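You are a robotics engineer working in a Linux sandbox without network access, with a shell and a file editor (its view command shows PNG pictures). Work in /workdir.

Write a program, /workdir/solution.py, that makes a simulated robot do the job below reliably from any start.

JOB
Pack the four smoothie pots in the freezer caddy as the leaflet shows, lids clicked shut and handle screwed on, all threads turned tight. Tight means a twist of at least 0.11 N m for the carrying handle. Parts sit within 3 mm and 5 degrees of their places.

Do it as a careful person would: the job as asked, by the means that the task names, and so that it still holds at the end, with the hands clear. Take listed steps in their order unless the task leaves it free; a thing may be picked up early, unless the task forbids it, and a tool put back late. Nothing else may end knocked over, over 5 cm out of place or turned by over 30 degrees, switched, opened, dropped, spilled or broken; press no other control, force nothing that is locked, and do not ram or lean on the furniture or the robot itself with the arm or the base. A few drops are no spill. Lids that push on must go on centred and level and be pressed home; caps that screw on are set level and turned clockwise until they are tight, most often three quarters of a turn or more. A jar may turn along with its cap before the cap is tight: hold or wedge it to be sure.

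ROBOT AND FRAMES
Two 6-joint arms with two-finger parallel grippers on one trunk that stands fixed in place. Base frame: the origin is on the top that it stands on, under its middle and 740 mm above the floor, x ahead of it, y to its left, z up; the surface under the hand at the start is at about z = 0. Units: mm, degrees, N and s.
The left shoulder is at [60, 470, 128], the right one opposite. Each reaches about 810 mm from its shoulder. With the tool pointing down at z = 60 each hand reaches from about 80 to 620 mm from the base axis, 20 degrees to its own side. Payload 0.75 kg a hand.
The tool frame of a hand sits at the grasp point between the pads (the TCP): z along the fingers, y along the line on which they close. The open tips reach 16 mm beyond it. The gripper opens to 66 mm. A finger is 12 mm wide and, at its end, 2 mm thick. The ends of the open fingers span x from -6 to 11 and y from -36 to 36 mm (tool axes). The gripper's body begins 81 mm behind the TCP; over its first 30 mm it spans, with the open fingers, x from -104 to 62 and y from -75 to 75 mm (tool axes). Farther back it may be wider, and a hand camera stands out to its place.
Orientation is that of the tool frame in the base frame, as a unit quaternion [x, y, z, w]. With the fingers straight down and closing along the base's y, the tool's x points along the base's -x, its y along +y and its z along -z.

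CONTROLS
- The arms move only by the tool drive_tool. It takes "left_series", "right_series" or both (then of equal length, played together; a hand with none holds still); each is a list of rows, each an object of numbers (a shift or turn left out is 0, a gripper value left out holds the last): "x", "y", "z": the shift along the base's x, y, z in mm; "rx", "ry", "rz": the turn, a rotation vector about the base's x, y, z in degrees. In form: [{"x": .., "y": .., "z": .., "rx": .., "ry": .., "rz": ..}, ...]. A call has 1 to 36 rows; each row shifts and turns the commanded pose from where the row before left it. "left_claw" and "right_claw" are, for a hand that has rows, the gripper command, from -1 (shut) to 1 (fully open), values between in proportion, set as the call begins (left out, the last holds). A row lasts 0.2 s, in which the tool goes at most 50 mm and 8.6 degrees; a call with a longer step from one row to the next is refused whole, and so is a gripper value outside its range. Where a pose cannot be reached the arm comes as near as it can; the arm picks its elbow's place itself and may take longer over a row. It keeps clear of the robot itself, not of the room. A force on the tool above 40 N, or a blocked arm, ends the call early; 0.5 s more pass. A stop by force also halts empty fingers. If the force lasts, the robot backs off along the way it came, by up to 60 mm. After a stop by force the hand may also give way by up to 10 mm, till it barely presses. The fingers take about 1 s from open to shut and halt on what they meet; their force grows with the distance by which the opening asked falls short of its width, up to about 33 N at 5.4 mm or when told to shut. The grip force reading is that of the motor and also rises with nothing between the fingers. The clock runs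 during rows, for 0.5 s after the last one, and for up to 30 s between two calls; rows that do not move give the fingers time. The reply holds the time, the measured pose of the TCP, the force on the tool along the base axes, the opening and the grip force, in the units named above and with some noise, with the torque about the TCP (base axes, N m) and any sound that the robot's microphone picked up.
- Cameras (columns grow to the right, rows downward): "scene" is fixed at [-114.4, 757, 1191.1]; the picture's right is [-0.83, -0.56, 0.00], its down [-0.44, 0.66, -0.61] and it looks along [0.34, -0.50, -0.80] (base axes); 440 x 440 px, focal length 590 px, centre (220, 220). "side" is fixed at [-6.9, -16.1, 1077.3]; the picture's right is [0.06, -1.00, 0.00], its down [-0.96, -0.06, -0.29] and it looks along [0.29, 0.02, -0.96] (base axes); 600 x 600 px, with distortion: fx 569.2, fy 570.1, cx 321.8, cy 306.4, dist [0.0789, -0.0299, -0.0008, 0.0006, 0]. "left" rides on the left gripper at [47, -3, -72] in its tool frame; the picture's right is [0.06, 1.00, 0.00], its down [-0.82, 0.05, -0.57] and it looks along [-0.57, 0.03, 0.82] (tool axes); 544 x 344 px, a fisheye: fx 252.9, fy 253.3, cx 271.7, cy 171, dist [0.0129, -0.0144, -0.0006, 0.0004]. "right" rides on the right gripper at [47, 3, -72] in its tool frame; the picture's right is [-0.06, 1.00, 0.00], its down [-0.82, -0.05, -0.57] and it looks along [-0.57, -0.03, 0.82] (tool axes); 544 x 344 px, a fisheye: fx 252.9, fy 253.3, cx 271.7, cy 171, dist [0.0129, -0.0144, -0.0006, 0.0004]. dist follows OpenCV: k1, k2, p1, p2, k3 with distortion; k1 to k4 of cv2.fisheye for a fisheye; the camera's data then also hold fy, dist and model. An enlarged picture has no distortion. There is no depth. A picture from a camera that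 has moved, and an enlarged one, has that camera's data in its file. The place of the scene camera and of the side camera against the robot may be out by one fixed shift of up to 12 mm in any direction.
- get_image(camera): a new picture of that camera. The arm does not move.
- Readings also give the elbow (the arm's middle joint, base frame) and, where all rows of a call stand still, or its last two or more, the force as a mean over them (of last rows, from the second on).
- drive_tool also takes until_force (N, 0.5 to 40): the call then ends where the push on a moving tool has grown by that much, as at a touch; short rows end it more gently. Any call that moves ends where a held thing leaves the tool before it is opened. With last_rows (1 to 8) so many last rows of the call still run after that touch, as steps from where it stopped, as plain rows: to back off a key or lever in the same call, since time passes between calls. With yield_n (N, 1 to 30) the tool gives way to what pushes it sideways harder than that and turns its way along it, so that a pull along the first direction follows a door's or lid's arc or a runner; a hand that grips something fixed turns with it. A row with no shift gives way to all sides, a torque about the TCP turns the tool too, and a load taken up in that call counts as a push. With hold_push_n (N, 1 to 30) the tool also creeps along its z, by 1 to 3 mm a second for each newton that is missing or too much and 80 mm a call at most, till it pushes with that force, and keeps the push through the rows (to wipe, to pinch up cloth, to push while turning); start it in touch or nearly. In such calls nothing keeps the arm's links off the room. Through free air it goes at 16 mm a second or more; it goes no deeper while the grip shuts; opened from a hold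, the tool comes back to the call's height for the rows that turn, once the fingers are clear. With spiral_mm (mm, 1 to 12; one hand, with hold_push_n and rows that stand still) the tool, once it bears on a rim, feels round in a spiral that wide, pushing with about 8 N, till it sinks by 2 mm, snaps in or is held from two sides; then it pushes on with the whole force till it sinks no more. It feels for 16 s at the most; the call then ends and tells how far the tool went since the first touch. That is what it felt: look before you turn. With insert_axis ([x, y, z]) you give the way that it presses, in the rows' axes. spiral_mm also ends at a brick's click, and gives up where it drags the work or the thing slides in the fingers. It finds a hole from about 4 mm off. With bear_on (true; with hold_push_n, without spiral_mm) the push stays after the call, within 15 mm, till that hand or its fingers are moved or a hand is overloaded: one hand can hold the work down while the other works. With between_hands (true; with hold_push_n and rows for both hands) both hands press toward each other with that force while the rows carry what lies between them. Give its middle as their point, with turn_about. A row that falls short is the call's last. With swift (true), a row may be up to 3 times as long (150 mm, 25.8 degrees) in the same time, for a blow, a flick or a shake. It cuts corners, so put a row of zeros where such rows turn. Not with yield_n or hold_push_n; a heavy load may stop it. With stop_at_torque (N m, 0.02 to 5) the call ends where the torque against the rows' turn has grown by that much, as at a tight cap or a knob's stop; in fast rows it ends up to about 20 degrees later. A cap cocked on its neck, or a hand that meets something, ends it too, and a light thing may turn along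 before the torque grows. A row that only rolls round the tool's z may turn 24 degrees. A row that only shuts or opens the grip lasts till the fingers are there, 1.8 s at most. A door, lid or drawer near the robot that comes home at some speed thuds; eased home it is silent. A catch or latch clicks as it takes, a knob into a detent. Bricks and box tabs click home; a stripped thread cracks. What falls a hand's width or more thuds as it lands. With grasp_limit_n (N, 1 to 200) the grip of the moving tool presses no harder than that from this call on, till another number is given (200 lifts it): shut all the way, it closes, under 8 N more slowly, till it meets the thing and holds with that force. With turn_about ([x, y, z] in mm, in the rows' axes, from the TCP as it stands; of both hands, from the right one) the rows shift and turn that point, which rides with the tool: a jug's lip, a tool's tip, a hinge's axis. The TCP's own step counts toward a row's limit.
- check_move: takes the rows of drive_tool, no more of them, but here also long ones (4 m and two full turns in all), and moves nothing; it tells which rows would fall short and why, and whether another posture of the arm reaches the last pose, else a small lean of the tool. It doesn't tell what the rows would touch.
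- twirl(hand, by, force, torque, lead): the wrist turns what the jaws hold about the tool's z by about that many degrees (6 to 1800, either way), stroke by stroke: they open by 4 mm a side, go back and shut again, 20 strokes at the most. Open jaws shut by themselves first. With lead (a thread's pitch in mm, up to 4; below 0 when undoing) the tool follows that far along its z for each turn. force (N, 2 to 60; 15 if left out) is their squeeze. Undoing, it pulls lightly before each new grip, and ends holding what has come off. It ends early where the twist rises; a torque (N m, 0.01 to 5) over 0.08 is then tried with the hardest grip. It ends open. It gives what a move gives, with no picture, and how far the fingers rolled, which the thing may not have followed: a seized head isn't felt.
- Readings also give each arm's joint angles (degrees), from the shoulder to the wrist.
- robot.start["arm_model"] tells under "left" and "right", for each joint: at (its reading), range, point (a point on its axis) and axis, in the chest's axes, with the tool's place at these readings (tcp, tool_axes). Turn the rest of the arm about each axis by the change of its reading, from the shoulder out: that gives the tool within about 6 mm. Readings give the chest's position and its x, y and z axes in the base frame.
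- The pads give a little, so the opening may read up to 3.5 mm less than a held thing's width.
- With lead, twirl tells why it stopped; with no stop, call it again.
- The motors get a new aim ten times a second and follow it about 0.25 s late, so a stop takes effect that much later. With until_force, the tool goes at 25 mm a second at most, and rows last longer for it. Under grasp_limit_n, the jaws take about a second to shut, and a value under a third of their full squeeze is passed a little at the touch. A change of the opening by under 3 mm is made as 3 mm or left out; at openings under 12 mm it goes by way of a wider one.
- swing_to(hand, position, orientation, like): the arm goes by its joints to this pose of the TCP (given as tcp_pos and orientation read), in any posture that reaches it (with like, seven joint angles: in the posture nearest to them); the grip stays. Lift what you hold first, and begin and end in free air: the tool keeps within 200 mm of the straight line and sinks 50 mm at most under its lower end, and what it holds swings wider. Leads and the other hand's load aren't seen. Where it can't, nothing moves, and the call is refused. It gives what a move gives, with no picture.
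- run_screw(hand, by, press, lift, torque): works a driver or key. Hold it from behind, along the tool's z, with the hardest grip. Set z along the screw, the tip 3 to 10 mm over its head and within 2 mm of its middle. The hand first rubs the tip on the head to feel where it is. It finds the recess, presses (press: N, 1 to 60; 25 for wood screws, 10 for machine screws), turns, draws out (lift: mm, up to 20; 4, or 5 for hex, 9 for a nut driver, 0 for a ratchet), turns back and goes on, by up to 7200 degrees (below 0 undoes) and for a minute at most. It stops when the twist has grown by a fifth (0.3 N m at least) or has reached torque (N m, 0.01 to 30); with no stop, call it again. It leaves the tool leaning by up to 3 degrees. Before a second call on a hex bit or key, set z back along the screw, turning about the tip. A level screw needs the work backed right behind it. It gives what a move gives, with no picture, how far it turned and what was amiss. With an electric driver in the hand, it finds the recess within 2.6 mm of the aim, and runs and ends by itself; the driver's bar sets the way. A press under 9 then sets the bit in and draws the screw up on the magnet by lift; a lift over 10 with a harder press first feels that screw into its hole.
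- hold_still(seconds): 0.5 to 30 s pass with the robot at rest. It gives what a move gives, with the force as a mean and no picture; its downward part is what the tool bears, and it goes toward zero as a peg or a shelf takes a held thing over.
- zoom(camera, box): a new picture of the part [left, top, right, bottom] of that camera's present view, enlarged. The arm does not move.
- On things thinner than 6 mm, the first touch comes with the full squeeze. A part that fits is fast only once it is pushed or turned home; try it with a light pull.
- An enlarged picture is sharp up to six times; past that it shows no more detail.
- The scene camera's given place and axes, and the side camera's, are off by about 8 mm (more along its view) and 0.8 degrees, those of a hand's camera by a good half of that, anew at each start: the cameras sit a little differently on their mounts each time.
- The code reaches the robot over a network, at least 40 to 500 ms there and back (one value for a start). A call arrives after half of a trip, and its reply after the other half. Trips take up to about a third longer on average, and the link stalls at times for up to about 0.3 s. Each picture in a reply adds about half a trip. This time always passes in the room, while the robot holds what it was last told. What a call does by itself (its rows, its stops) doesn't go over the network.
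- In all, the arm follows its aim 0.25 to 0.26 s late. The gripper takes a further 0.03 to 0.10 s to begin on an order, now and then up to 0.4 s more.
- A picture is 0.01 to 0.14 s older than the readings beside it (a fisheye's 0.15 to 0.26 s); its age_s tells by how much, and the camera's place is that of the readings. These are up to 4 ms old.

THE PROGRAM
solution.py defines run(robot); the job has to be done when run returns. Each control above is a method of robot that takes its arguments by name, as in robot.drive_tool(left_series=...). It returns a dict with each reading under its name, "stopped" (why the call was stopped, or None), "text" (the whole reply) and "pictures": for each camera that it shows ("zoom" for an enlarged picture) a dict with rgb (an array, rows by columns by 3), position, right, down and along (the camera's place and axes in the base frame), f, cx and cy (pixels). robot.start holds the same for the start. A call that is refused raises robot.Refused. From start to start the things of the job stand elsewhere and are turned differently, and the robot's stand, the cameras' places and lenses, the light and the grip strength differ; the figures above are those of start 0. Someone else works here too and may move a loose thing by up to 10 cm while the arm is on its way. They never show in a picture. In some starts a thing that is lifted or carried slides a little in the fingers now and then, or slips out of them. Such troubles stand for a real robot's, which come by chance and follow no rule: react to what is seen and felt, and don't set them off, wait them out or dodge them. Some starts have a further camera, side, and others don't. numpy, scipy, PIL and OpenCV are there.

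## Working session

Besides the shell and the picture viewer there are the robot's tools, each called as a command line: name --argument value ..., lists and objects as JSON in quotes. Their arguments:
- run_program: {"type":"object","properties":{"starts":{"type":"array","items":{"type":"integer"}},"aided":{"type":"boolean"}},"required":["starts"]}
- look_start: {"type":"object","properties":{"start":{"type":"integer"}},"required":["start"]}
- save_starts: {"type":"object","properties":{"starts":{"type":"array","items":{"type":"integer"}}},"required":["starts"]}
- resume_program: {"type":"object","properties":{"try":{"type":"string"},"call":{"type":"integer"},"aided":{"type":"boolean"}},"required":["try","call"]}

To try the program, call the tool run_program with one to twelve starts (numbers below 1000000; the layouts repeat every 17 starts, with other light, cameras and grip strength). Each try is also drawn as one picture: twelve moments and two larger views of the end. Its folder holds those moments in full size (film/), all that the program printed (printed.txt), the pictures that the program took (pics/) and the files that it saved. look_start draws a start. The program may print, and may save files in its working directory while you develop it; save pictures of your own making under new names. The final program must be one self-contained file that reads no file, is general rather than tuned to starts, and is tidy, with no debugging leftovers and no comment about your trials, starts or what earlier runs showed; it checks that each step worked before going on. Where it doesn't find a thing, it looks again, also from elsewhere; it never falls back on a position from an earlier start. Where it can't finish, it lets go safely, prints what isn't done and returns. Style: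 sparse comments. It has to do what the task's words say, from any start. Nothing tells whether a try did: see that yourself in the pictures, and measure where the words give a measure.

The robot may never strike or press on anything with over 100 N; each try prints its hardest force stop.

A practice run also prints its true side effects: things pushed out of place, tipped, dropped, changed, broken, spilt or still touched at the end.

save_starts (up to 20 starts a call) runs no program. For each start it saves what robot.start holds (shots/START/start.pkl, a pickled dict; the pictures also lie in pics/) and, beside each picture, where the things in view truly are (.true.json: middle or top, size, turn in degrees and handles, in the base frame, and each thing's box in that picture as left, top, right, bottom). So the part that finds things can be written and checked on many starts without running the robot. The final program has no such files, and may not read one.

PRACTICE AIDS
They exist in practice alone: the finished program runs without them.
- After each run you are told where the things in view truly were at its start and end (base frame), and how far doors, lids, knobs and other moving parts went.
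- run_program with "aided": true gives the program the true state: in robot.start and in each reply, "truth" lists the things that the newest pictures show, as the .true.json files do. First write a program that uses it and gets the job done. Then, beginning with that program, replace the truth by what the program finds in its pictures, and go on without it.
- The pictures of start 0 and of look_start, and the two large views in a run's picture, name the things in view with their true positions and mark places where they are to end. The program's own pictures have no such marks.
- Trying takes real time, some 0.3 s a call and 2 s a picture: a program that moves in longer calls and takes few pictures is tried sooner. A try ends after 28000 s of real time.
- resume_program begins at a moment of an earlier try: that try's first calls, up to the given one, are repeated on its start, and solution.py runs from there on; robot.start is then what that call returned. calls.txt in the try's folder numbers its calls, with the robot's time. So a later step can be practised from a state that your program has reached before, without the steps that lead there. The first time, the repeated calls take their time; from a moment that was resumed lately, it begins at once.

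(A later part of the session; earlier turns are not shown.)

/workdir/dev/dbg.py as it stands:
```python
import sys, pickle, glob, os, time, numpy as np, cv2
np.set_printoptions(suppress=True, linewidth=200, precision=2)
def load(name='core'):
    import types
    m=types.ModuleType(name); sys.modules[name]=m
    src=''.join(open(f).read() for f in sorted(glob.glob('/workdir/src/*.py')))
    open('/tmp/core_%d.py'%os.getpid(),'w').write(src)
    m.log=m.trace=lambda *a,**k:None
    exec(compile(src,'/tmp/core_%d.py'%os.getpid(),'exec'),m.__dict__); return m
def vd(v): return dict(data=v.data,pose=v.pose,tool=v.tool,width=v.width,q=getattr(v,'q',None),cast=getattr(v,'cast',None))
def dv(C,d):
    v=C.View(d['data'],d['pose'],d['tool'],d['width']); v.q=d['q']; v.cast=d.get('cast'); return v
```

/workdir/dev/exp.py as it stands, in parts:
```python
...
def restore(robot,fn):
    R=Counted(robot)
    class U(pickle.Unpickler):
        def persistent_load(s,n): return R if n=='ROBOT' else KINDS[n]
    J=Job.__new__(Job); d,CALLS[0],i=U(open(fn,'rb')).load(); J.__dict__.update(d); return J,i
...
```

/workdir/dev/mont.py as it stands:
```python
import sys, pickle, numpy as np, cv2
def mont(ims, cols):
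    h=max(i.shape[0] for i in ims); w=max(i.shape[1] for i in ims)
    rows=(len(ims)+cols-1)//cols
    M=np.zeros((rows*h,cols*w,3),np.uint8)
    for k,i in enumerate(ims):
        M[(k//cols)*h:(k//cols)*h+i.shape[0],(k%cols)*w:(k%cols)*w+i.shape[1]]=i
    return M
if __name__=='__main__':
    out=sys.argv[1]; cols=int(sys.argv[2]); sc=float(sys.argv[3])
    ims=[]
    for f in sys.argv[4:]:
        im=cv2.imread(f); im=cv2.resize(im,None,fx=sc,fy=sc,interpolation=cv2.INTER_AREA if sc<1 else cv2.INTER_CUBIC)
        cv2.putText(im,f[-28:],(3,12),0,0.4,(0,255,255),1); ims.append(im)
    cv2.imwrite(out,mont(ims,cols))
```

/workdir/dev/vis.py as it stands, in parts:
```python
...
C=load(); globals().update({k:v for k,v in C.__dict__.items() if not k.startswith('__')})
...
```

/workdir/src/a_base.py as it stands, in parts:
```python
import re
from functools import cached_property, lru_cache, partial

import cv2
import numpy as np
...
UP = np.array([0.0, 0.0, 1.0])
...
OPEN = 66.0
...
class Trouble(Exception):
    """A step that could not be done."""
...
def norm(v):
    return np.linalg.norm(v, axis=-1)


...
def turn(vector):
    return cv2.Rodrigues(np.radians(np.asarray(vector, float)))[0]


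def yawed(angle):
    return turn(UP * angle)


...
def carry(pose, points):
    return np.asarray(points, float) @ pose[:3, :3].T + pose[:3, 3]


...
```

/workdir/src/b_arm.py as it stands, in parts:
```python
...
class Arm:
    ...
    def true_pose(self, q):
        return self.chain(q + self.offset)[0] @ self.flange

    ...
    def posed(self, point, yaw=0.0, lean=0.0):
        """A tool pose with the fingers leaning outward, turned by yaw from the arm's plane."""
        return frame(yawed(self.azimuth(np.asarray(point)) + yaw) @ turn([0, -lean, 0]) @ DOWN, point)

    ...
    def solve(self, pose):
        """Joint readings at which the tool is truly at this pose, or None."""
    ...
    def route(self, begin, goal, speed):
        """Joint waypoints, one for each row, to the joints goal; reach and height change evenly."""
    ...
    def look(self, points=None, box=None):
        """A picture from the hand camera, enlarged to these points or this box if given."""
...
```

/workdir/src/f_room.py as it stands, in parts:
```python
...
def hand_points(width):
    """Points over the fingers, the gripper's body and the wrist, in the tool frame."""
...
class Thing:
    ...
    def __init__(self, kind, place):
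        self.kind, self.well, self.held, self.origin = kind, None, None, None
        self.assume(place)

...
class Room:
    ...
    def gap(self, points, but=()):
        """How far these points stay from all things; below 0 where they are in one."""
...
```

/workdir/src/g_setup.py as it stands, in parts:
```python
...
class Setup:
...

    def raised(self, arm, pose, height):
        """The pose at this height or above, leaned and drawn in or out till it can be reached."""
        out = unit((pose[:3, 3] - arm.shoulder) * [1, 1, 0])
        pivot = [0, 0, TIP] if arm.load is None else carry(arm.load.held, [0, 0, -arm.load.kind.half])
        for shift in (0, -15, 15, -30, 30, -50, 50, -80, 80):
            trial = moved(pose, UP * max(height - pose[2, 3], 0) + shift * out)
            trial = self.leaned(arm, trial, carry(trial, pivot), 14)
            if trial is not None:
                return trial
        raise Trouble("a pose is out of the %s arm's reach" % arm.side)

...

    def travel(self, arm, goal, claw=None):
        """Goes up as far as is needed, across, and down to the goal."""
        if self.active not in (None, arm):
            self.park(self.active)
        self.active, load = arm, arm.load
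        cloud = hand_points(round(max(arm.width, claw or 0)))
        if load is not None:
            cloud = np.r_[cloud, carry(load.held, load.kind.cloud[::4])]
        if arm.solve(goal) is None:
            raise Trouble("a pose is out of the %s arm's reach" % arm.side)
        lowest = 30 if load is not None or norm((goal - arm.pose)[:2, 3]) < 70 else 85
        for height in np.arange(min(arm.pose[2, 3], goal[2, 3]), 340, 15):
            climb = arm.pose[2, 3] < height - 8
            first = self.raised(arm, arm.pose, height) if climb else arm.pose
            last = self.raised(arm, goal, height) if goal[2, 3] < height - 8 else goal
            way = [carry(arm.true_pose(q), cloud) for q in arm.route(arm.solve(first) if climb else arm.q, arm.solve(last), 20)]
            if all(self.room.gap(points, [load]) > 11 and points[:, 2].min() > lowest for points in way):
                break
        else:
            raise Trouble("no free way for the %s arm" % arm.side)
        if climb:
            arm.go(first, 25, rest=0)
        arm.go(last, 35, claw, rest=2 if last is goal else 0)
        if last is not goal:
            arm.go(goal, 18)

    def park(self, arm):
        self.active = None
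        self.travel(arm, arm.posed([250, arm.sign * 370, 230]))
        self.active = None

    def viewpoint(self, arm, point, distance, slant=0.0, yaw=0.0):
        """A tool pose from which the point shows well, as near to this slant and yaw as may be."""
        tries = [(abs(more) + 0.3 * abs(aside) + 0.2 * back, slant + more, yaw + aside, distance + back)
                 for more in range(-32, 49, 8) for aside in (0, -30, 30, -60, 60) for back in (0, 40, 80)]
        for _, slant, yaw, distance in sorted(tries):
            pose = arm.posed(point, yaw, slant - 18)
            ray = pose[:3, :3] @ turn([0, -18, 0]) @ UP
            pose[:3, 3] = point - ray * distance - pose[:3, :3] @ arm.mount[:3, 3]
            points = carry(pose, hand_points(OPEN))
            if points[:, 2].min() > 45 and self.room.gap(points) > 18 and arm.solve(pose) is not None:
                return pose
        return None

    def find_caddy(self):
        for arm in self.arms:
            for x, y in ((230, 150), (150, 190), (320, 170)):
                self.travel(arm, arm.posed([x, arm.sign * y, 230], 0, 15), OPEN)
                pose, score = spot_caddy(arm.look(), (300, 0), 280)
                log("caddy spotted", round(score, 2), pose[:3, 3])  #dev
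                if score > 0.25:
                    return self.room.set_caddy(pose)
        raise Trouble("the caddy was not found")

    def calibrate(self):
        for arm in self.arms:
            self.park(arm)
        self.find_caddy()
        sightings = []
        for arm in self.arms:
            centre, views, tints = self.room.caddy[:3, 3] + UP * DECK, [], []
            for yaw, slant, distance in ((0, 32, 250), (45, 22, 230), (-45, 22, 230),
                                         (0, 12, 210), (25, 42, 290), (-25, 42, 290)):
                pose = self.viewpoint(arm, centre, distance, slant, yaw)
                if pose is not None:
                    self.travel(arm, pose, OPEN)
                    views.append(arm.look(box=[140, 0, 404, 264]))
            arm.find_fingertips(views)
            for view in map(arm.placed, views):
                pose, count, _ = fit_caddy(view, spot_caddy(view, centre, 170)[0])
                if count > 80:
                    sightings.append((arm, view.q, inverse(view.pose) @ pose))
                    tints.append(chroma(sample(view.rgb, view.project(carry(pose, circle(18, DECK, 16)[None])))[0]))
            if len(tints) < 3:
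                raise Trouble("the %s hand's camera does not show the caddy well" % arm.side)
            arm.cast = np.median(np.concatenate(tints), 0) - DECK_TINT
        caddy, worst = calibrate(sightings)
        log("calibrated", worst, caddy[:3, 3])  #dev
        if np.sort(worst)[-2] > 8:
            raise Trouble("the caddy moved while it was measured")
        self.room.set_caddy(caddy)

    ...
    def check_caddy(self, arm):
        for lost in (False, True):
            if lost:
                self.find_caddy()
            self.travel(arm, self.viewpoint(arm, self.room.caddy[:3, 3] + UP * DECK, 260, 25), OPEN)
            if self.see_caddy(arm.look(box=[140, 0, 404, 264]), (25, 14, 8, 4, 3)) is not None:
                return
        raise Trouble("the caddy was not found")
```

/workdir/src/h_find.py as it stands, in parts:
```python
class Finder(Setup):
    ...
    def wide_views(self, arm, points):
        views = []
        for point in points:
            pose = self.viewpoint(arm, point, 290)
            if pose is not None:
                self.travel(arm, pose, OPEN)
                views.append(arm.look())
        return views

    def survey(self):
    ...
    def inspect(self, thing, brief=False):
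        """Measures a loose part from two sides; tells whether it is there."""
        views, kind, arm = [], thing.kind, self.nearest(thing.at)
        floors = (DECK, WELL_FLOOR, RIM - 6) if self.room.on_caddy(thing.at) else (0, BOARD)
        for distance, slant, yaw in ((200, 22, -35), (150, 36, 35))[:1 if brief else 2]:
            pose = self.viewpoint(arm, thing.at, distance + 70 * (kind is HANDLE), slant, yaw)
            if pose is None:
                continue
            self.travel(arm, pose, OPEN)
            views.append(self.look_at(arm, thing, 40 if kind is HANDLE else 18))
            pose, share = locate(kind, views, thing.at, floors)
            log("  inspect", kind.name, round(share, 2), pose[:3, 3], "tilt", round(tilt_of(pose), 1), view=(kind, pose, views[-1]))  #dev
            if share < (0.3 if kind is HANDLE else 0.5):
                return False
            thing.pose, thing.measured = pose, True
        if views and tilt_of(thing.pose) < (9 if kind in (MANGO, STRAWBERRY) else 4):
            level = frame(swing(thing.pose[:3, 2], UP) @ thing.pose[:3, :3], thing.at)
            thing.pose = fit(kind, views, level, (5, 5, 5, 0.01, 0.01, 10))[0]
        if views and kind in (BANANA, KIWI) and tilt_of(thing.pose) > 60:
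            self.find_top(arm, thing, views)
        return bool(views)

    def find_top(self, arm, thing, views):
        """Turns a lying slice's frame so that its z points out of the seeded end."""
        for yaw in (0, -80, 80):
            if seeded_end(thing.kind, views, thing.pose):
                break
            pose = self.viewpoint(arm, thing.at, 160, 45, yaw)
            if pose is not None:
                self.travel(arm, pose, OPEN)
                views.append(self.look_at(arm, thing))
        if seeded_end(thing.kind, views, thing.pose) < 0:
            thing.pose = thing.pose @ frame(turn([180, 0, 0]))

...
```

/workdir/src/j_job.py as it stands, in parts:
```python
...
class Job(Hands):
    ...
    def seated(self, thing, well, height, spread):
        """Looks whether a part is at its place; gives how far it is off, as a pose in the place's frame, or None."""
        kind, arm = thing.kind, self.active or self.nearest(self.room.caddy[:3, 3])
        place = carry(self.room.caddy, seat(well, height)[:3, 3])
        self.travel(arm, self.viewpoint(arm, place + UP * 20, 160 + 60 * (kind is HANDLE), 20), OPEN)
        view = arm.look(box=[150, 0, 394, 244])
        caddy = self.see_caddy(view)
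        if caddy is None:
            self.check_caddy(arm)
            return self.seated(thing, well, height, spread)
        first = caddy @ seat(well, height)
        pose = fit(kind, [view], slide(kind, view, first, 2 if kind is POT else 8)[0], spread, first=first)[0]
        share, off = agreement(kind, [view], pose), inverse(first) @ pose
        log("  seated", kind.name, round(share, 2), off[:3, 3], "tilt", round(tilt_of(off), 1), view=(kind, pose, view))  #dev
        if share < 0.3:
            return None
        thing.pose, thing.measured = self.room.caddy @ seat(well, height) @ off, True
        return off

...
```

```bash
cd /workdir; cat runs/018_start0/out.txt
```

```text
   0 === STEP 0 calibrating the arms t=0
   6 caddy spotted 0.81 [246.25   9.04   0.24]
  31 calibrated [0.42 0.63 0.64 0.67 1.27 0.7  0.76 0.43 0.58 1.06 0.77 0.45] [254.1    8.26   0.  ]
  31 === STEP 1 finding the parts t=36
  39 FAILED Traceback (most recent call last):
  File "/workdir/dev/exp.py", line 43, in play
    P('=== STEP',i,name,'t=%.0f'%J.arms[0].reply.get('clock',0)); save(J,'s%02d.pkl'%i,i); f()
                                                                                           ~^^
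  File "/tmp/core_3869.py", line 1171, in take_stock
    room, views = self.room, self.survey()
                             ~~~~~~~~~~~^^
  File "/tmp/core_3869.py", line 1159, in survey
    return [view for arm in self.arms[::-1] for view in self.wide_views(
                                                        ~~~~~~~~~~~~~~~^
        arm, [arm.shoulder * [1, 1, 0] + yawed(arm.sign * way) @ [reach, 0, 0] for reach, way in stations])]
        ^^^^^^^^^^^^^^^^^^^^^^^^^^^^^^^^^^^^^^^^^^^^^^^^^^^^^^^^^^^^^^^^^^^^^^^^^^^^^^^^^^^^^^^^^^^^^^^^^^^
  File "/tmp/core_3869.py", line 1152, in wide_views
    self.travel(arm, pose, OPEN)
    ~~~~~~~~~~~^^^^^^^^^^^^^^^^^
  File "/tmp/core_3869.py", line 1061, in travel
    raise Trouble("no free way for the %s arm" % arm.side)
core.Trouble: no free way for the right arm

  39 end
```

```bash
cd /workdir; cat dev/vis.py; cat > dev/off.py <<'E'
import sys,os
sys.path.insert(0,'/workdir/dev'); os.makedirs('/tmp/off',exist_ok=True); os.chdir('/tmp/off')
from exp import *
class Fake:
    start=None; Refused=Exception
def st(run,name='end'):
    d=glob.glob('/workdir/runs/%03d_*'%run)[0]
    return restore(Fake(),d+'/'+name+'.pkl')[0]
C.log=lambda *a,view=None:print(*a)
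E
cat > /tmp/a.py <<'E'
import sys; sys.path.insert(0,'/workdir/dev')
from off import *
J=st(18); arm=J.arms[1]
print(arm.pose, arm.q)
stations = ((190, 0), (190, -50), (190, -100), (340, -95), (340, -65),(480, -55), (480, -30), (340, -35), (340, -5), (480, -5))
for reach,way in stations:
    p=arm.shoulder * [1, 1, 0] + yawed(arm.sign * way) @ [reach, 0, 0]
    g=J.viewpoint(arm,p,290)
    print(reach,way,p,None if g is None else (g[:3,3],arm.solve(g),J.room.gap(carry(g,hand_points(66)))))
g0=J.viewpoint(arm,arm.shoulder * [1, 1, 0] + yawed(arm.sign * -95) @ [340, 0, 0],290)
for q in arm.route(arm.q,arm.solve(g0),20): print(arm.true_pose(q)[:3,3],J.room.gap(carry(arm.true_pose(q),hand_points(66))))
E
python3 /tmp/a.py
```

```text
import sys; sys.path.insert(0,'/workdir/dev')
from dbg import *
from mont import mont
C=load(); globals().update({k:v for k,v in C.__dict__.items() if not k.startswith('__')})
KINDS={k.name:k for k in [POT,LID,HANDLE,*BLOCKS.values(),*FRUIT.values()]}
def draw(kind,pose,v,size=300,txt='',im=None):
    im=v.rgb[...,::-1].copy() if im is None else im
    for p in outline(kind,pose,v)[1]: cv2.circle(im,(int((p[0]-.5)*16),int((p[1]-.5)*16)),22,(0,255,255) if kind.name not in('mango','banana') else (255,0,0),-1,cv2.LINE_AA,4)
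    if size: im=cv2.resize(im,(size,size*im.shape[0]//im.shape[1]),interpolation=cv2.INTER_AREA); cv2.putText(im,txt,(2,12),0,.42,(0,255,255))
    return im
def datasets():
    for f in sorted(glob.glob('/workdir/runs/01[01]_start*/data.pkl')): yield f.split('_start')[1].split('/')[0],pickle.load(open(f,'rb'))
def truth_of(D,name,at):
    T=[t for t in D['truth'] if name in t['name'] and not(name=='pot' and 'lid' in t['name']) and norm((t['centre']+D['shift']-at)[:2])<20]
    return T[0] if T else None
[[   0.09   -1.      0.     36.45]
 [  -1.     -0.09   -0.04 -168.65]
 [   0.04    0.     -1.    205.66]
 [   0.      0.      0.      1.  ]] [ 94.32  -8.71 104.31  -1.09  88.32   2.7 ]
190 0 [ 250. -470.    0.] (array([ 271.08, -472.39,  209.09]), array([ -0.66, -15.66, 112.39,  -1.3 , 102.85,   2.93]), np.float64(129.3037007340415))
190 -50 [ 182.13 -324.45    0.  ] (array([ 197.51, -309.84,  209.09]), array([ 49.34, -15.66, 112.39,  -1.3 , 102.85,   2.93]), np.float64(129.30370073404148))
190 -100 [  27.01 -282.89    0.  ] (array([  25.7 , -261.71,  209.09]), array([ 99.34, -15.66, 112.39,  -1.3 , 102.85,   2.93]), np.float64(84.87788731388096))
340 -95 [  30.37 -131.29    0.  ] (array([  36.01, -168.31,  206.8 ]), array([ 94.42,  -8.88, 104.26,  -1.12,  88.21,   2.97]), np.float64(20.174961254634866))
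340 -65 [ 203.69 -161.86    0.  ] (array([ 214.77, -143.76,  209.09]), array([ 64.58,  12.78,  79.07,  -1.23, 107.73,   3.18]), np.float64(136.81610463150088))
480 -55 [335.32 -76.81   0.  ] (array([332.56, -84.92, 209.99]), array([ 54.65,  33.17,  45.5 ,  -1.15, 112.91,   3.26]), np.float64(81.80389263256671))
480 -30 [ 475.69 -230.      0.  ] (array([ 434.97, -256.27,  245.25]), array([ 29.59,  16.83,  64.36,  -1.11, 102.39,   3.19]), np.float64(32.57605487851703))
340 -35 [ 338.51 -274.98    0.  ] (array([ 357.15, -264.85,  209.09]), array([ 34.58,  12.78,  79.07,  -1.23, 107.73,   3.18]), np.float64(37.24574760911758))
340 -5 [ 398.71 -440.37    0.  ] (array([ 419.91, -440.91,  209.09]), array([  4.58,  12.78,  79.07,  -1.23, 107.73,   3.18]), np.float64(68.20987301781747))
480 -5 [ 538.17 -428.17    0.  ] (array([ 530.19, -431.26,  209.99]), array([  4.65,  33.17,  45.5 ,  -1.15, 112.91,   3.26]), np.float64(59.73104789958603))
[  36.01 -168.31  206.8 ] 20.174961255029004
```

```bash
cd /workdir; python3 - <<'E'
import re
p='src/g_setup.py'; s=open(p).read()
a=s.index('    def travel(self'); b=s.index('    def park(self')
s=s[:a]+'''    def way(self, arm, goal, claw):
        """Poses that lead up as far as is needed, across, and down to the goal; None if there is no free way."""
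        load, now = arm.load, arm.pose
        cloud = hand_points(round(max(arm.width, claw or 0)))
        if load is not None:
            cloud = np.r_[cloud, carry(load.held, load.kind.cloud[::4])]
        lowest = 30 if load is not None or norm((goal - now)[:2, 3]) < 70 else 85
        for inward, height in product((0, 50, 120), np.arange(min(now[2, 3], goal[2, 3]), 340, 15)):
            stops = [self.raised(arm, pose, height) if pose[2, 3] < height - 8 else pose for pose in (now, goal)]
            if inward:
                stops[1:1] = [self.raised(arm, pose, height, inward) for pose in stops]
            joints = [arm.q if pose is now else arm.solve(pose) for pose in stops]
            clouds = (carry(arm.true_pose(q), cloud) for leg in zip(joints, joints[1:]) for q in arm.route(*leg, 20))
            if all(self.room.gap(points, [load]) > 11 and points[:, 2].min() > lowest for points in clouds):
                return [pose for pose in stops if pose is not now and pose is not goal]
        return None

    def travel(self, arm, goal, claw=None):
        if self.active not in (None, arm):
            self.park(self.active)
        self.active = arm
        stops = None if arm.solve(goal) is None else self.way(arm, goal, claw)
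        if stops is None:
            raise Trouble("there is no free way for the %s arm" % arm.side)
        for pose in stops + [goal]:
            rise = pose[2, 3] - arm.pose[2, 3]
            across = norm((pose - arm.pose)[:2, 3]) > 0.5 * abs(rise)
            arm.go(pose, 35 if across else 25 if rise > 0 else 18, claw if across or pose is goal else None, 2 * (pose is goal))

'''+s[b:]
s=s.replace('''    def raised(self, arm, pose, height):''','''    def raised(self, arm, pose, height, inward=0):''').replace("+ shift * out)","+ (shift - inward) * out)")
a=s.index('    def viewpoint(self'); b=s.index('    def find_caddy(self')
s=s[:a]+'''    def face(self, arm, point, distance, slant=0.0, yaw=0.0):
        """Brings the camera to where the point shows well, as near to this slant and yaw as may be."""
        tries = [(abs(more) + 0.3 * abs(aside) + 0.2 * back, slant + more, yaw + aside, distance + back)
                 for more in range(-32, 49, 8) for aside in (0, -30, 30, -60, 60) for back in (0, 40, 80)]
        for _, slant, yaw, distance in sorted(tries):
            pose = arm.posed(point, yaw, slant - 18)
            ray = pose[:3, :3] @ turn([0, -18, 0]) @ UP
            pose[:3, 3] = point - ray * distance - pose[:3, :3] @ arm.mount[:3, 3]
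            points = carry(pose, hand_points(OPEN))
            if points[:, 2].min() > 45 and self.room.gap(points) > 18 and arm.solve(pose) is not None:
                self.travel(arm, pose, OPEN)
                return True
        return False

'''+s[b:]
s=s.replace('''                pose = self.viewpoint(arm, centre, distance, slant, yaw)
                if pose is not None:
                    self.travel(arm, pose, OPEN)
                    views''','''                if self.face(arm, centre, distance, slant, yaw):
                    views''')
s=s.replace('''            self.travel(arm, self.viewpoint(arm, self.room.caddy[:3, 3] + UP * DECK, 260, 25), OPEN)
''','''            self.face(arm, self.room.caddy[:3, 3] + UP * DECK, 260, 25)
''')
open(p,'w').write(s)
p='src/h_find.py'; s=open(p).read()
s=s.replace('''        views = []
        for point in points:
            pose = self.viewpoint(arm, point, 290)
            if pose is not None:
                self.travel(arm, pose, OPEN)
                views.append(arm.look())
        return views
''','''        return [arm.look() for point in points if self.face(arm, point, 290)]
''')
s=s.replace('''            pose = self.viewpoint(arm, thing.at, distance + 70 * (kind is HANDLE), slant, yaw)
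            if pose is None:
                continue
            self.travel(arm, pose, OPEN)
''','''            if not self.face(arm, thing.at, distance + 70 * (kind is HANDLE), slant, yaw):
                continue
''')
s=s.replace('''            pose = self.viewpoint(arm, thing.at, 160, 45, yaw)
            if pose is not None:
                self.travel(arm, pose, OPEN)
''','''            if self.face(arm, thing.at, 160, 45, yaw):
''')
open(p,'w').write(s)
p='src/j_job.py'; s=open(p).read()
s=s.replace('''        self.travel(arm, self.viewpoint(arm, place + UP * 20, 160 + 60 * (kind is HANDLE), 20), OPEN)
''','''        self.face(arm, place + UP * 20, 160 + 60 * (kind is HANDLE), 20)
''')
open(p,'w').write(s)
p='src/a_base.py'; s=open(p).read()
s=s.replace("import cached_property, lru_cache, partial\n","import cached_property, lru_cache, partial\nfrom itertools import product\n")
open(p,'w').write(s)
p='src/f_room.py'; s=open(p).read()
s=s.replace("self.kind, self.well, self.held, self.origin = kind, None, None, None","self.kind, self.well = kind, None\n        self.held = self.grip = self.origin = None")
open(p,'w').write(s)
E
grep -n viewpoint src/*.py; cat >> /tmp/a.py <<'E'
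E
cat > /tmp/a.py <<'E'
import sys; sys.path.insert(0,'/workdir/dev')
from off import *
J=st(18); arm=J.arms[1]
g=arm.posed([214.77, -143.76,  209.09],0,-18); t=time.time()
print([p[:3,3] for p in J.way(arm,g,66)],time.time()-t)
E
python3 /tmp/a.py
```

```text
[array([  40.34, -218.5 ,  205.66]), array([ 193.34, -188.93,  209.09])] 0.11773490905761719
```

```bash
cd /workdir; grep -n "def way\|def face\|viewpoint" src/*.py; cat solution.py; ls runs | tail -3
```

```text
src/g_setup.py:39:    def way(self, arm, goal, claw):
src/g_setup.py:73:    def face(self, arm, point, distance, slant=0.0, yaw=0.0):
import sys
sys.path.insert(0,'/workdir/dev')
from exp import *
def run(robot): play(robot)
016_start1
017_start1
018_start0
```

run_program --starts '[0]'

```text
start 0: the program ran to its end; ended at 1063 s after 663 calls; force stops 0; side effects: pots handle is still touched; picture: runs/019_start0/film.png
truly, at the start (base frame, mm): freezer caddy middle [251.0, 6.0, 24.0], turned -170.0 degrees; freezer pot middle [467.0, 333.0, 39.0], turned 172.0 degrees; frozen spinach block middle [237.0, -195.0, 19.0], turned -163.0 degrees; banana chunk middle [346.0, -229.0, 20.0], turned -16.0 degrees; freezer pot middle [440.0, 180.0, 39.0], turned -90.0 degrees; frozen carrot block middle [298.0, -317.0, 19.0], turned 88.0 degrees; mango cube middle [133.0, -161.0, 11.0], turned 3.0 degrees; freezer pot middle [350.0, 270.0, 39.0], turned -90.0 degrees; frozen raspberry block middle [467.0, -186.0, 19.0], turned -164.0 degrees; hulled strawberry middle [420.0, -296.0, 22.0], turned 130.0 degrees; freezer pot middle [350.0, 197.0, 39.0], turned 68.0 degrees; frozen blueberry block middle [437.0, -370.0, 16.0], turned -41.0 degrees; kiwi chunk middle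 [369.0, -340.0, 17.0], turned -179.0 degrees; pot lid middle [342.0, 385.0, 14.0], turned 6.0 degrees; pot lid middle [209.0, 365.0, 13.0], turned 175.0 degrees; pot lid middle [199.0, 265.0, 11.0], turned 100.0 degrees
truly, at the end (base frame, mm): freezer caddy middle [251.0, 6.0, 24.0], turned -170.0 degrees; freezer pot middle [200.0, 43.0, 45.0], turned 158.0 degrees; frozen spinach block middle [301.0, -29.0, 29.0], turned -158.0 degrees; banana chunk middle [300.0, -30.0, 52.0], turned 4.0 degrees; freezer pot middle [215.0, -44.0, 45.0], turned -64.0 degrees; frozen carrot block middle [213.0, -45.0, 29.0], turned 125.0 degrees; mango cube middle [213.0, -45.0, 51.0], turned 10.0 degrees; freezer pot middle [286.0, 57.0, 45.0], turned -112.0 degrees; frozen raspberry block middle [285.0, 54.0, 29.0], turned -113.0 degrees; hulled strawberry middle [288.0, 61.0, 54.0], turned 175.0 degrees; freezer pot middle [302.0, -29.0, 45.0], turned 67.0 degrees; frozen blueberry block middle [200.0, 42.0, 29.0], turned 43.0 degrees; kiwi chunk middle [200.0, 41.0, 49.0], turned -129.0 degrees; pot lid middle [200.0, 43.0, 75.0], turned -9.0 degrees; pot lid middle [286.0, 57.0, 75.0], turned 163.0 degrees; pot lid middle [215.0, -44.0, 75.0], turned 63.0 degrees
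```

```bash
cd /workdir; cut -c1-170 runs/019_start0/out.txt | sed -n '1,60p'; echo ...; cut -c1-200 runs/019_start0/out.txt | sed -n '/STEP 12/,/STEP 13/p;/STEP 17/,$p'
```

```text
   0 === STEP 0 calibrating the arms t=0
   6 caddy spotted 0.8 [246.08   8.84   0.32]
  31 calibrated [0.97 0.34 0.51 0.15 1.12 0.57 0.29 0.32 0.86 0.95 0.58 0.63] [254.14   7.85   0.  ]
  31 === STEP 1 finding the parts t=36
  76 stock [('handle', array([568., 459.])), ('lid', array([340., 387.])), ('lid', array([262., 183.])), ('lid', array([208., 366.])), ('lid', array([199., 267.])), ('spi
  78   inspect handle 0.59 [531.94 472.65  11.09] tilt 79.8 #1
  80   inspect pot 0.84 [351.01 272.67  38.62] tilt 0.3 #2
  82   inspect pot 0.82 [467.11 336.92  38.59] tilt 0.4 #3
  84   inspect pot 0.85 [441.96 183.25  38.38] tilt 0.5 #4
  86   inspect pot 0.82 [351.44 199.65  38.74] tilt 0.4 #5
  86 === STEP 2 pot in the green well t=155
  88   inspect pot 0.83 [351.34 199.55  38.53] tilt 0.4 #6
  90   inspect pot 0.81 [351.32 199.85  38.87] tilt 0.2 #7
  90 plan pot direct 0.8163680826014272 ('left', 8) relay inf False
  92   above 0.88 [ 0.44  0.38  0.06 -0.01  0.02 -0.17] #8
  97   gripped [ 0.21 -0.45  0.77 -0.46 -0.31  0.13] w 51.5 [ 41.94  10.89 109.2    3.71  52.9  -23.5 ]
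 100   in hand 0.6 [-0.28  0.22  0.11 -0.01 -0.46  0.02] #9
 100   caddy 195 203 [-0.19  0.07 -0.03  0.17  0.07  0.01]
 102   in hand 0.69 [ 0.07  0.06 -0.05 -0.09  0.06  0.02] #10
 102   caddy 143 153 [ 0.01 -0.15 -0.3  -0.08  0.02 -0.03]
 106   lined up [-0.1  -0.57 -0.63 -0.28  0.05 -0.02] [64.33 37.98 58.69  0.11 75.8   0.3 ]
 110   in hand 0.6 [-0.02  0.07  0.01 -0.24 -0.    0.03] #11
 110   caddy 130 146 [ 0.03  0.05 -0.06 -0.23  0.1  -0.  ]
 117   caddy 190 194 [-0.11  0.09 -0.09  0.08  0.09  0.05]
 117   seated pot 0.6 [ 0.09  0.81 -0.12] tilt 0.3 #12
 117 === STEP 3 pot in the orange well t=202
 119   inspect pot 0.84 [441.43 183.5   38.54] tilt 0.4 #13
 121   inspect pot 0.75 [441.46 184.1   39.05] tilt 0.4 #14
 121 plan pot direct 0.39801991396485065 ('left', 0) relay inf False
 123   above 0.9 [-0.13 -0.15 -0.48 -0.02  0.09 -0.21] #15
 128   gripped [-0.16 -0.16 -0.13  0.07  0.03  0.01] w 52.0 [ 37.49  28.83  80.43   0.2   70.71 -19.9 ]
 132   in hand 0.63 [ 0.18  0.12 -0.33  0.07  0.18 -0.02] #16
 132   caddy 263 277 [ 0.61  0.28 -0.16 -0.05  0.01 -0.06]
 134   in hand 0.7 [-0.09  0.03  0.03  0.01 -0.13  0.01] #17
 134   caddy 189 195 [-0.38 -0.08 -0.09 -0.02  0.08  0.11]
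 136   lined up [-0.48 -0.3   1.06 -0.01  0.45  0.09] [73.29 40.5  54.03 -0.2  85.33 40.1 ]
 140   in hand 0.68 [-0.03  0.03  0.04 -0.04 -0.06  0.03] #18
 140   caddy 179 187 [ 0.1  -0.02 -0.1  -0.03  0.12  0.  ]
 147   caddy 206 210 [ 0.09 -0.44 -0.61  0.07 -0.08 -0.01]
 147   seated pot 0.59 [-0.74  0.29 -0.18] tilt 0.4 #19
 147 === STEP 4 pot in the pink well t=249
 149   inspect pot 0.85 [350.51 272.4   38.74] tilt 0.3 #20
 151   inspect pot 0.79 [350.57 272.75  39.11] tilt 0.4 #21
 151 plan pot direct 0.00475219625626921 ('left', 0) relay inf False
 153   above 0.86 [ 0.33 -0.1  -0.33 -0.1  -0.05 -0.27] #22
 158   gripped [-0.31 -0.04 -0.09 -0.07 -0.    0.31] w 51.5 [ 34.73   7.49 113.5    0.01  59.    -0.3 ]
 161   in hand 0.55 [ 0.49  0.06 -0.34  0.4   0.19  0.01] #23
 161   caddy 286 303 [-0.03 -0.88 -0.11 -0.12 -0.05 -0.04]
 163   in hand 0.65 [-0.14  0.04  0.17 -0.06 -0.19  0.01] #24
 163   caddy 215 225 [ 0.27  0.88 -0.63 -0.03 -0.01 -0.02]
 166   lined up [ 0.03 -0.53  0.29 -0.51  0.04  0.2 ] [61.6  26.19 78.71 -0.5  75.41  0.4 ]
 172   in hand 0.7 [-0.12  0.14 -0.18 -0.34 -1.33  0.01] #25
 172   caddy 204 214 [-0.51 -0.06  0.14 -0.06  0.13 -0.03]
 179   caddy 261 266 [-1.27  0.16  0.11  0.05  0.28 -0.  ]
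 179   seated pot 0.69 [-0.91 -0.09 -0.3 ] tilt 0.2 #26
 179 === STEP 5 pot in the purple well t=299
 181   inspect pot 0.84 [466.92 336.86  38.57] tilt 0.4 #27
 183   inspect pot 0.81 [466.87 337.13  38.84] tilt 0.4 #28
 183 plan pot direct 0.16475834188359562 ('left', 0) relay inf False
 185   above 0.87 [ 0.31  0.27 -0.05 -0.03 -0.01  0.09] #29
...
 408 === STEP 12 strawberry in its pot t=352
 410   inspect strawberry 0.77 [ 425.86 -293.22   17.86] tilt 6.8 #82
 412   inspect strawberry 0.77 [ 425.15 -293.02   20.89] tilt 1.5 #83
 412 plan strawberry direct 1.2332366811667514 ('right', 8) relay inf False
 414   above 0.85 [-0.43 -0.24  0.89 -0.   -0.    0.04] #84
 420   gripped [ 0.32 -0.44 -0.78 -0.01  0.03 -0.53] w 25.8 [ 25.79  14.8  111.09  -0.8   47.5    2.6 ]
 424   in hand 0.53 [-1.18 -0.14  3.15 -0.   11.91 -0.  ] #85
 424   caddy 157 166 [ 0.36 -0.4   0.91 -0.17  0.25  0.02]
 426   in hand 0.47 [ 0.06 -0.1  -0.21  0.01 -0.07 -0.  ] #86
 426   caddy 137 148 [-0.42 -1.42  0.45 -0.39  0.23  0.  ]
 430   lined up [ 0.52 -0.08 -0.92 -0.02 -0.31  0.15] [66.39 32.6  68.21 -0.7  61.51  3.4 ]
 431   in hand 0.46 [ 0.33 -0.03 -0.39  0.   -0.03  0.01] #87
 431   caddy 135 147 [ 0.58  1.21  0.3  -0.12  0.18  0.01]
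 433   in hand 0.57 [-0.05  0.07  0.   -0.02 -0.08  0.03] #88
 433   caddy 117 131 [-0.29 -0.44  0.52 -0.33  0.34  0.06]
 436   lined up [ 0.04 -0.41 -0.05 -0.36 -0.11  0.18] [66.32 33.4  69.61 -0.59 59.01  3.2 ]
 436   drop 27.008223238007638
 438   opened 30.8 30.9
 443   caddy 193 197 [ 0.3   0.71  0.31 -0.02  0.22 -0.02]
 443   seated strawberry 0.53 [-1.86 -2.23 -0.02] tilt 0.5 #89
 443 === STEP 13 kiwi in its pot t=352
 578 === STEP 17 lid on the purple pot t=916
 580   inspect lid 0.98 [340.69 388.21  14.48] tilt 0.4 #116
 582   inspect lid 0.93 [340.91 388.05  14.77] tilt 0.8 #117
 582 plan lid direct 0.1647625152805013 ('left', 0) relay inf False
 584   above 0.99 [ 1.02 -0.3  -0.46 -0.01 -0.    0.04] #118
 589   gripped [ 0.23 -0.11 -0.37 -0.11 -0.38 -0.23] w 58.7 [ 16.82   2.48 128.65   0.11  49.08   0.4 ]
 593   in hand 0.8 [ 0.71  0.13  0.21 -0.07 -0.34 -0.01] #119
 593   caddy 122 132 [1.11 1.26 0.43 0.03 0.11 0.04]
 595   in hand 0.84 [ 0.01  0.02  0.02  0.02 -0.15  0.03] #120
 595   caddy 126 139 [-0.08 -0.13  0.02 -0.14  0.04 -0.03]
 596   lined up [ 0.14 -0.32  0.64 -0.7  -0.04  0.11] [71.58 22.23 84.23  0.49 74.41 39.5 ]
 603   caddy 201 266 [-0.07  0.1   0.42  0.07  0.    0.04]
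 603   seated lid 0.83 [-0.31  0.24  0.39] tilt 0.2 #121
 607   press 10 [ 0.35  0.5  -0.63] [ 1.6 -6.  17.2] [-0.24, 0.0, -0.03] [ 0.05  2.19  0.89 -0.02  0.15 -0.13] []
 608    text drive_tool ['heard: snap']
 608   press 16 [ 0.03  1.48 -1.69] [ 0.2 -0.6 18.6] [-0.36, -0.08, -0.01] [ 0.09  2.77  1.12 -0.13  0.15 -0.03] ['snap']
 609 === STEP 18 handle screwed on t=968
 611   inspect handle 0.54 [533.15 472.32   9.7 ] tilt 80.5 #122
 613   inspect handle 0.59 [532.02 473.36  14.11] tilt 83.8 #123
 613 plan handle direct inf False relay 4.029764980129673 ('left', 56, array([455., 455.,  50.]), np.float64(0.00011459665254114654))
 615   above 0.85 [-0.15 -0.05 -0.86 -0.02 -0.04 -0.  ] #124
 620   gripped [ 0.59  0.37 -0.06  0.19 -0.07  0.  ] w 12.9 [  8.48  46.31  62.9  -19.41  94.99  -7.7 ]
 625   in hand 0.82 [ 0.89  0.21 -0.31 -0.04 -0.73  0.09] #125
 627   set down [ 1.54  0.75 -0.32  0.2  -0.52 -0.28] [ 19.91  42.    77.73 -34.29 104.12 142.8 ]
 634   inspect handle 0.58 [452.39 453.68  51.12] tilt 0.3 #126
 636   inspect handle 0.58 [452.93 453.34  49.99] tilt 0.2 #127
 636 plan handle direct 0.067116861194701 ('left', 0) relay inf False
 638   above 0.55 [-0.54 -0.34  0.18 -0.04 -0.11  0.01] #128
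 644   gripped [ 0.1   0.87  0.22 -0.27 -0.29 -0.03] w 34.3 [  3.29  11.11 100.89  -0.3   67.99   0.7 ]
 648   in hand 0.45 [-1.84  0.18  1.5  -0.35 -0.25  0.  ] #129
 648   caddy 136 153 [-0.22 -0.13 -0.28 -0.04 -0.04 -0.  ]
 650   in hand 0.53 [ 0.36  0.18 -0.4   0.08 -0.29 -0.03] #130
 650   caddy 114 127 [ 0.11 -0.08  0.09 -0.17 -0.06 -0.  ]
 656   lined up [ 0.04  0.52 -0.41 -0.55  0.    0.03] [67.78 30.7  60.09  0.19 89.99  0.2 ]
 658   handle down 11 [-0.12  0.84 -0.87 -0.42  0.06  0.03] [-1.4  1.9 -2.7]
 659   handle down 7 [ 0.18  0.5   0.17 -0.5   0.02  0.05] [-0.9  2.8 -4.2]
 660   handle down 4 [ 0.09  0.76 -0.73 -0.4   0.06  0.05] [-1.2  2.9 -3.6]
 662   handle down 1 [-0.   -0.4  -2.1  -0.41  0.04  0.08] [-4.9  8.9 -5.5]
 663   in hand 0.46 [ 0.02 -0.1  -0.13  0.05 -0.32 -0.02] #131
 663   caddy 101 112 [ 0.13 -0.25 -0.12 -0.18 -0.04 -0.04]
 663   handle at [ 0.14 -0.61 89.23]
 663 end
```

View /workdir/runs/019_start0/film.png

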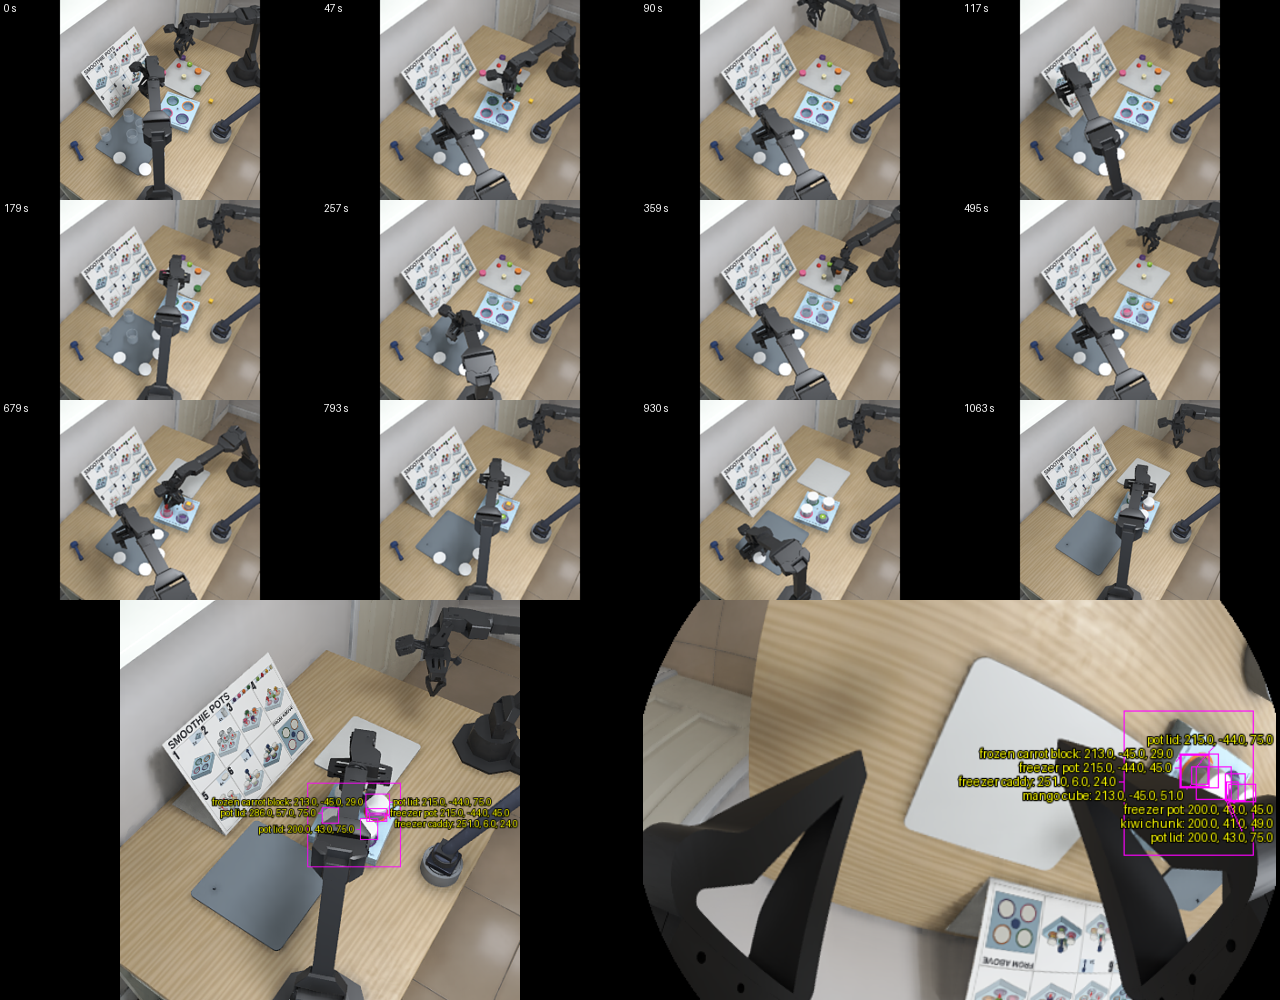

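```bash
cd /workdir; grep -E "STEP|seated|gripped|TROUBLE|drop|opened|press " runs/019_start0/out.txt | cut -c1-110 | sed -n '14,200p'; sed -n '/STEP 8/,/STEP 9/p' runs/019_start0/out.txt | cut -c1-130; ls runs/019_start0
```

```text
 210   seated pot 0.65 [-0.2  -0.39 -0.21] tilt 0.2 #33
 210 === STEP 6 spinach block in its pot t=348
 222   gripped [-0.08  0.37  0.78  0.29 -0.39  0.16] w 37.7 [ 56.49   7.32 120.52  -1.01  54.21   3.4 ]
 236   drop 48.966986525663216
 238   opened 43.7 43.3
 243   seated spinach block 0.69 [ 0.21 -0.07 -0.07] tilt 0.5 #41
 243 === STEP 7 carrot block in its pot t=352
 254   gripped [-0.43 -0.46 -0.84  0.22 -0.09 -0.21] w 37.7 [ 32.58   0.28 129.48  -1.31  52.     3.6 ]
 266   drop 47.29481953810868
 268   opened 42.8 43.3
 273   seated carrot block 0.64 [ 0.65  0.26 -0.06] tilt 0.3 #49
 273 === STEP 8 raspberry block in its pot t=352
 285   gripped [ 0.57  0.21  0.07  0.08 -0.37  0.14] w 37.5 [37.33 26.19 92.41 -9.49 48.71 30.9 ]
 296   drop 50.440482933160396
 298   opened 43.7 43.3
 303   seated raspberry block 0.55 [ 1.84  2.74 -0.03] tilt 0.3 #57
 303 === STEP 9 blueberry block in its pot t=352
 314   gripped [ 0.15  0.26 -0.4   0.24 -0.33 -0.09] w 37.5 [  5.22  17.43 108.21  20.61  57.5    8.2 ]
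 336   drop 47.73622953489817
 338   opened 43.5 43.3
 343   seated blueberry block 0.57 [ 0.69  0.69 -0.07] tilt 0.3 #65
 343 === STEP 10 banana in its pot t=352
 355   gripped [-0.55 -0.31 -0.84 -0.15  0.44  0.02] w 26.0 [ 39.9   13.9  109.61  -1.2   57.5    3.4 ]
 370   drop 15.627353772057276
 372   opened 30.1 30.4
 377   seated banana 0.79 [1.75 1.17 0.05] tilt 0.7 #73
 377 === STEP 11 mango in its pot t=352
 388   gripped [ 0.43  0.48 -0.02  0.57 -0.09 -0.07] w 21.2 [ 75.98   6.29 123.33  -1.11  52.52 -14.4 ]
 401   drop 13.984703660400456
 403   opened 24.2 24.099999999995397
 408   seated mango 0.62 [1.18 0.76 0.01] tilt 2.2 #81
 408 === STEP 12 strawberry in its pot t=352
 420   gripped [ 0.32 -0.44 -0.78 -0.01  0.03 -0.53] w 25.8 [ 25.79  14.8  111.09  -0.8   47.5    2.6 ]
 436   drop 27.008223238007638
 438   opened 30.8 30.9
 443   seated strawberry 0.53 [-1.86 -2.23 -0.02] tilt 0.5 #89
 443 === STEP 13 kiwi in its pot t=352
 454   gripped [ 0.35 -0.33 -0.31 -0.08 -0.41 -0.16] w 30.1 [ 22.79   9.01 118.41  -0.91  54.5    3.1 ]
 471   drop 24.787381812960234
 473   opened 34.0 34.3
 478   seated kiwi 0.72 [ 0.95 -0.05 -0.01] tilt 0.7 #97
 478 === STEP 14 lid on the green pot t=352
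 490   gripped [ 0.22 -0.48 -0.1  -0.25 -0.16  0.42] w 58.2 [ 55.59   6.98 122.88   0.1   42.1    0.1 ]
 505   seated lid 0.76 [-0.4  -0.22  0.82] tilt 0.6 #103
 509   press 10 [-1.14  1.84 -1.26] [-1.2  3.3 13.5] [-0.3, -0.04, 0.0] [-0.07  2.44  1.22  0.1   0.05 -0.04] 
 510   press 16 [-1.62  2.23 -2.4 ] [  9.7 -19.2  25.8] [0.37, 0.22, -0.02] [-0.09  3.26  1.34  0.07  0.59 -0.
 511 === STEP 15 lid on the orange pot t=802
 522   gripped [ 0.67  0.04 -0.53 -0.18 -0.27 -0.19] w 58.7 [ 63.92  -7.78 142.42 -12.99  41.49  -3.7 ]
 536   seated lid 0.77 [-0.19 -0.35  0.85] tilt 0.6 #109
 540   press 10 [-0.54  0.6  -1.21] [-1.8  7.4 11.7] [-0.38, -0.08, -0.02] [-0.05  2.39  1.09 -0.   -0.12 -0.0
 541   press 16 [-0.35  0.42 -2.15] [ 3.2 -6.7 20.1] [-0.42, 0.03, 0.03] [-0.04  3.11  1.34 -0.03  0.18 -0.07]
 542 === STEP 16 lid on the pink pot t=856
 553   gripped [ 0.15 -0.13 -0.03  0.28 -0.22 -0.5 ] w 58.7 [ 44.8  -25.18 157.73 -12.5   38.4    4.8 ]
 572   seated lid 0.85 [0.14 0.58 0.64] tilt 0.5 #115
 576   press 10 [-0.05  0.87 -0.82] [ 0.  -1.  16.1] [0.05, -0.02, -0.01] [ 0.04  2.35  0.8  -0.02  0.12 -0.04
 577   press 16 [-0.77  1.09 -1.88] [ 0.3 -0.8 20. ] [-0.42, -0.02, -0.01] [-0.03  2.95  1.05 -0.03  0.24 -0.0
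 578 === STEP 17 lid on the purple pot t=916
 589   gripped [ 0.23 -0.11 -0.37 -0.11 -0.38 -0.23] w 58.7 [ 16.82   2.48 128.65   0.11  49.08   0.4 ]
 603   seated lid 0.83 [-0.31  0.24  0.39] tilt 0.2 #121
 607   press 10 [ 0.35  0.5  -0.63] [ 1.6 -6.  17.2] [-0.24, 0.0, -0.03] [ 0.05  2.19  0.89 -0.02  0.15 -0.13]
 608   press 16 [ 0.03  1.48 -1.69] [ 0.2 -0.6 18.6] [-0.36, -0.08, -0.01] [ 0.09  2.77  1.12 -0.13  0.15 -0.0
 609 === STEP 18 handle screwed on t=968
 620   gripped [ 0.59  0.37 -0.06  0.19 -0.07  0.  ] w 12.9 [  8.48  46.31  62.9  -19.41  94.99  -7.7 ]
 644   gripped [ 0.1   0.87  0.22 -0.27 -0.29 -0.03] w 34.3 [  3.29  11.11 100.89  -0.3   67.99   0.7 ]
 273 === STEP 8 raspberry block in its pot t=352
 275   inspect raspberry block 0.93 [ 471.36 -182.94   20.38] tilt 0.9 #50
 277   inspect raspberry block 0.9 [ 471.56 -183.04   19.66] tilt 0.6 #51
 277 plan raspberry block direct 1.5794423666826218 ('right', 16) relay inf False
 279   above 0.96 [-0.11 -0.24  0.09  0.    0.01 -0.04] #52
 285   gripped [ 0.57  0.21  0.07  0.08 -0.37  0.14] w 37.5 [37.33 26.19 92.41 -9.49 48.71 30.9 ]
 289   in hand 0.81 [-0.2  -0.14  0.02  0.06 -0.53 -0.01] #53
 289   caddy 146 152 [ 1.25  0.36  0.42 -0.19  0.2   0.03]
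 291   in hand 0.87 [-0.01 -0.09  0.1   0.06 -0.31  0.  ] #54
 291   caddy 138 143 [-0.26 -0.91  0.51 -0.36  0.33  0.02]
 292   lined up [-0.01 -0.18  0.55  0.13  0.2  -0.04] [66.41 36.49 60.17 -1.   70.27  3.2 ]
 293   in hand 0.84 [-0.02 -0.03  0.1   0.02 -0.35  0.05] #55
 293   caddy 132 140 [ 0.79  2.36  0.36  0.08  0.16 -0.01]
 295   in hand 0.87 [-0.01 -0.04  0.06  0.02 -0.26  0.01] #56
 295   caddy 118 131 [-0.13 -1.84  0.33 -0.3   0.18 -0.01]
 296   lined up [-0.46  0.06  0.12 -0.19  0.07  0.07] [66.28 37.2  61.   -0.81 69.    3.1 ]
 296   drop 50.440482933160396
 298   opened 43.7 43.3
 303   caddy 178 182 [-0.47  0.1   0.32 -0.04  0.24  0.15]
 303   seated raspberry block 0.55 [ 1.84  2.74 -0.03] tilt 0.3 #57
 303 === STEP 9 blueberry block in its pot t=352
calls.txt
end.pkl
film
film.png
out.txt
pics
printed.txt
s00.pkl
s01.pkl
s02.pkl
s03.pkl
s04.pkl
s05.pkl
s06.pkl
s07.pkl
s08.pkl
s09.pkl
s10.pkl
s11.pkl
s12.pkl
s13.pkl
s14.pkl
s15.pkl
s16.pkl
s17.pkl
s18.pkl
solution.py
trace.txt
v
```

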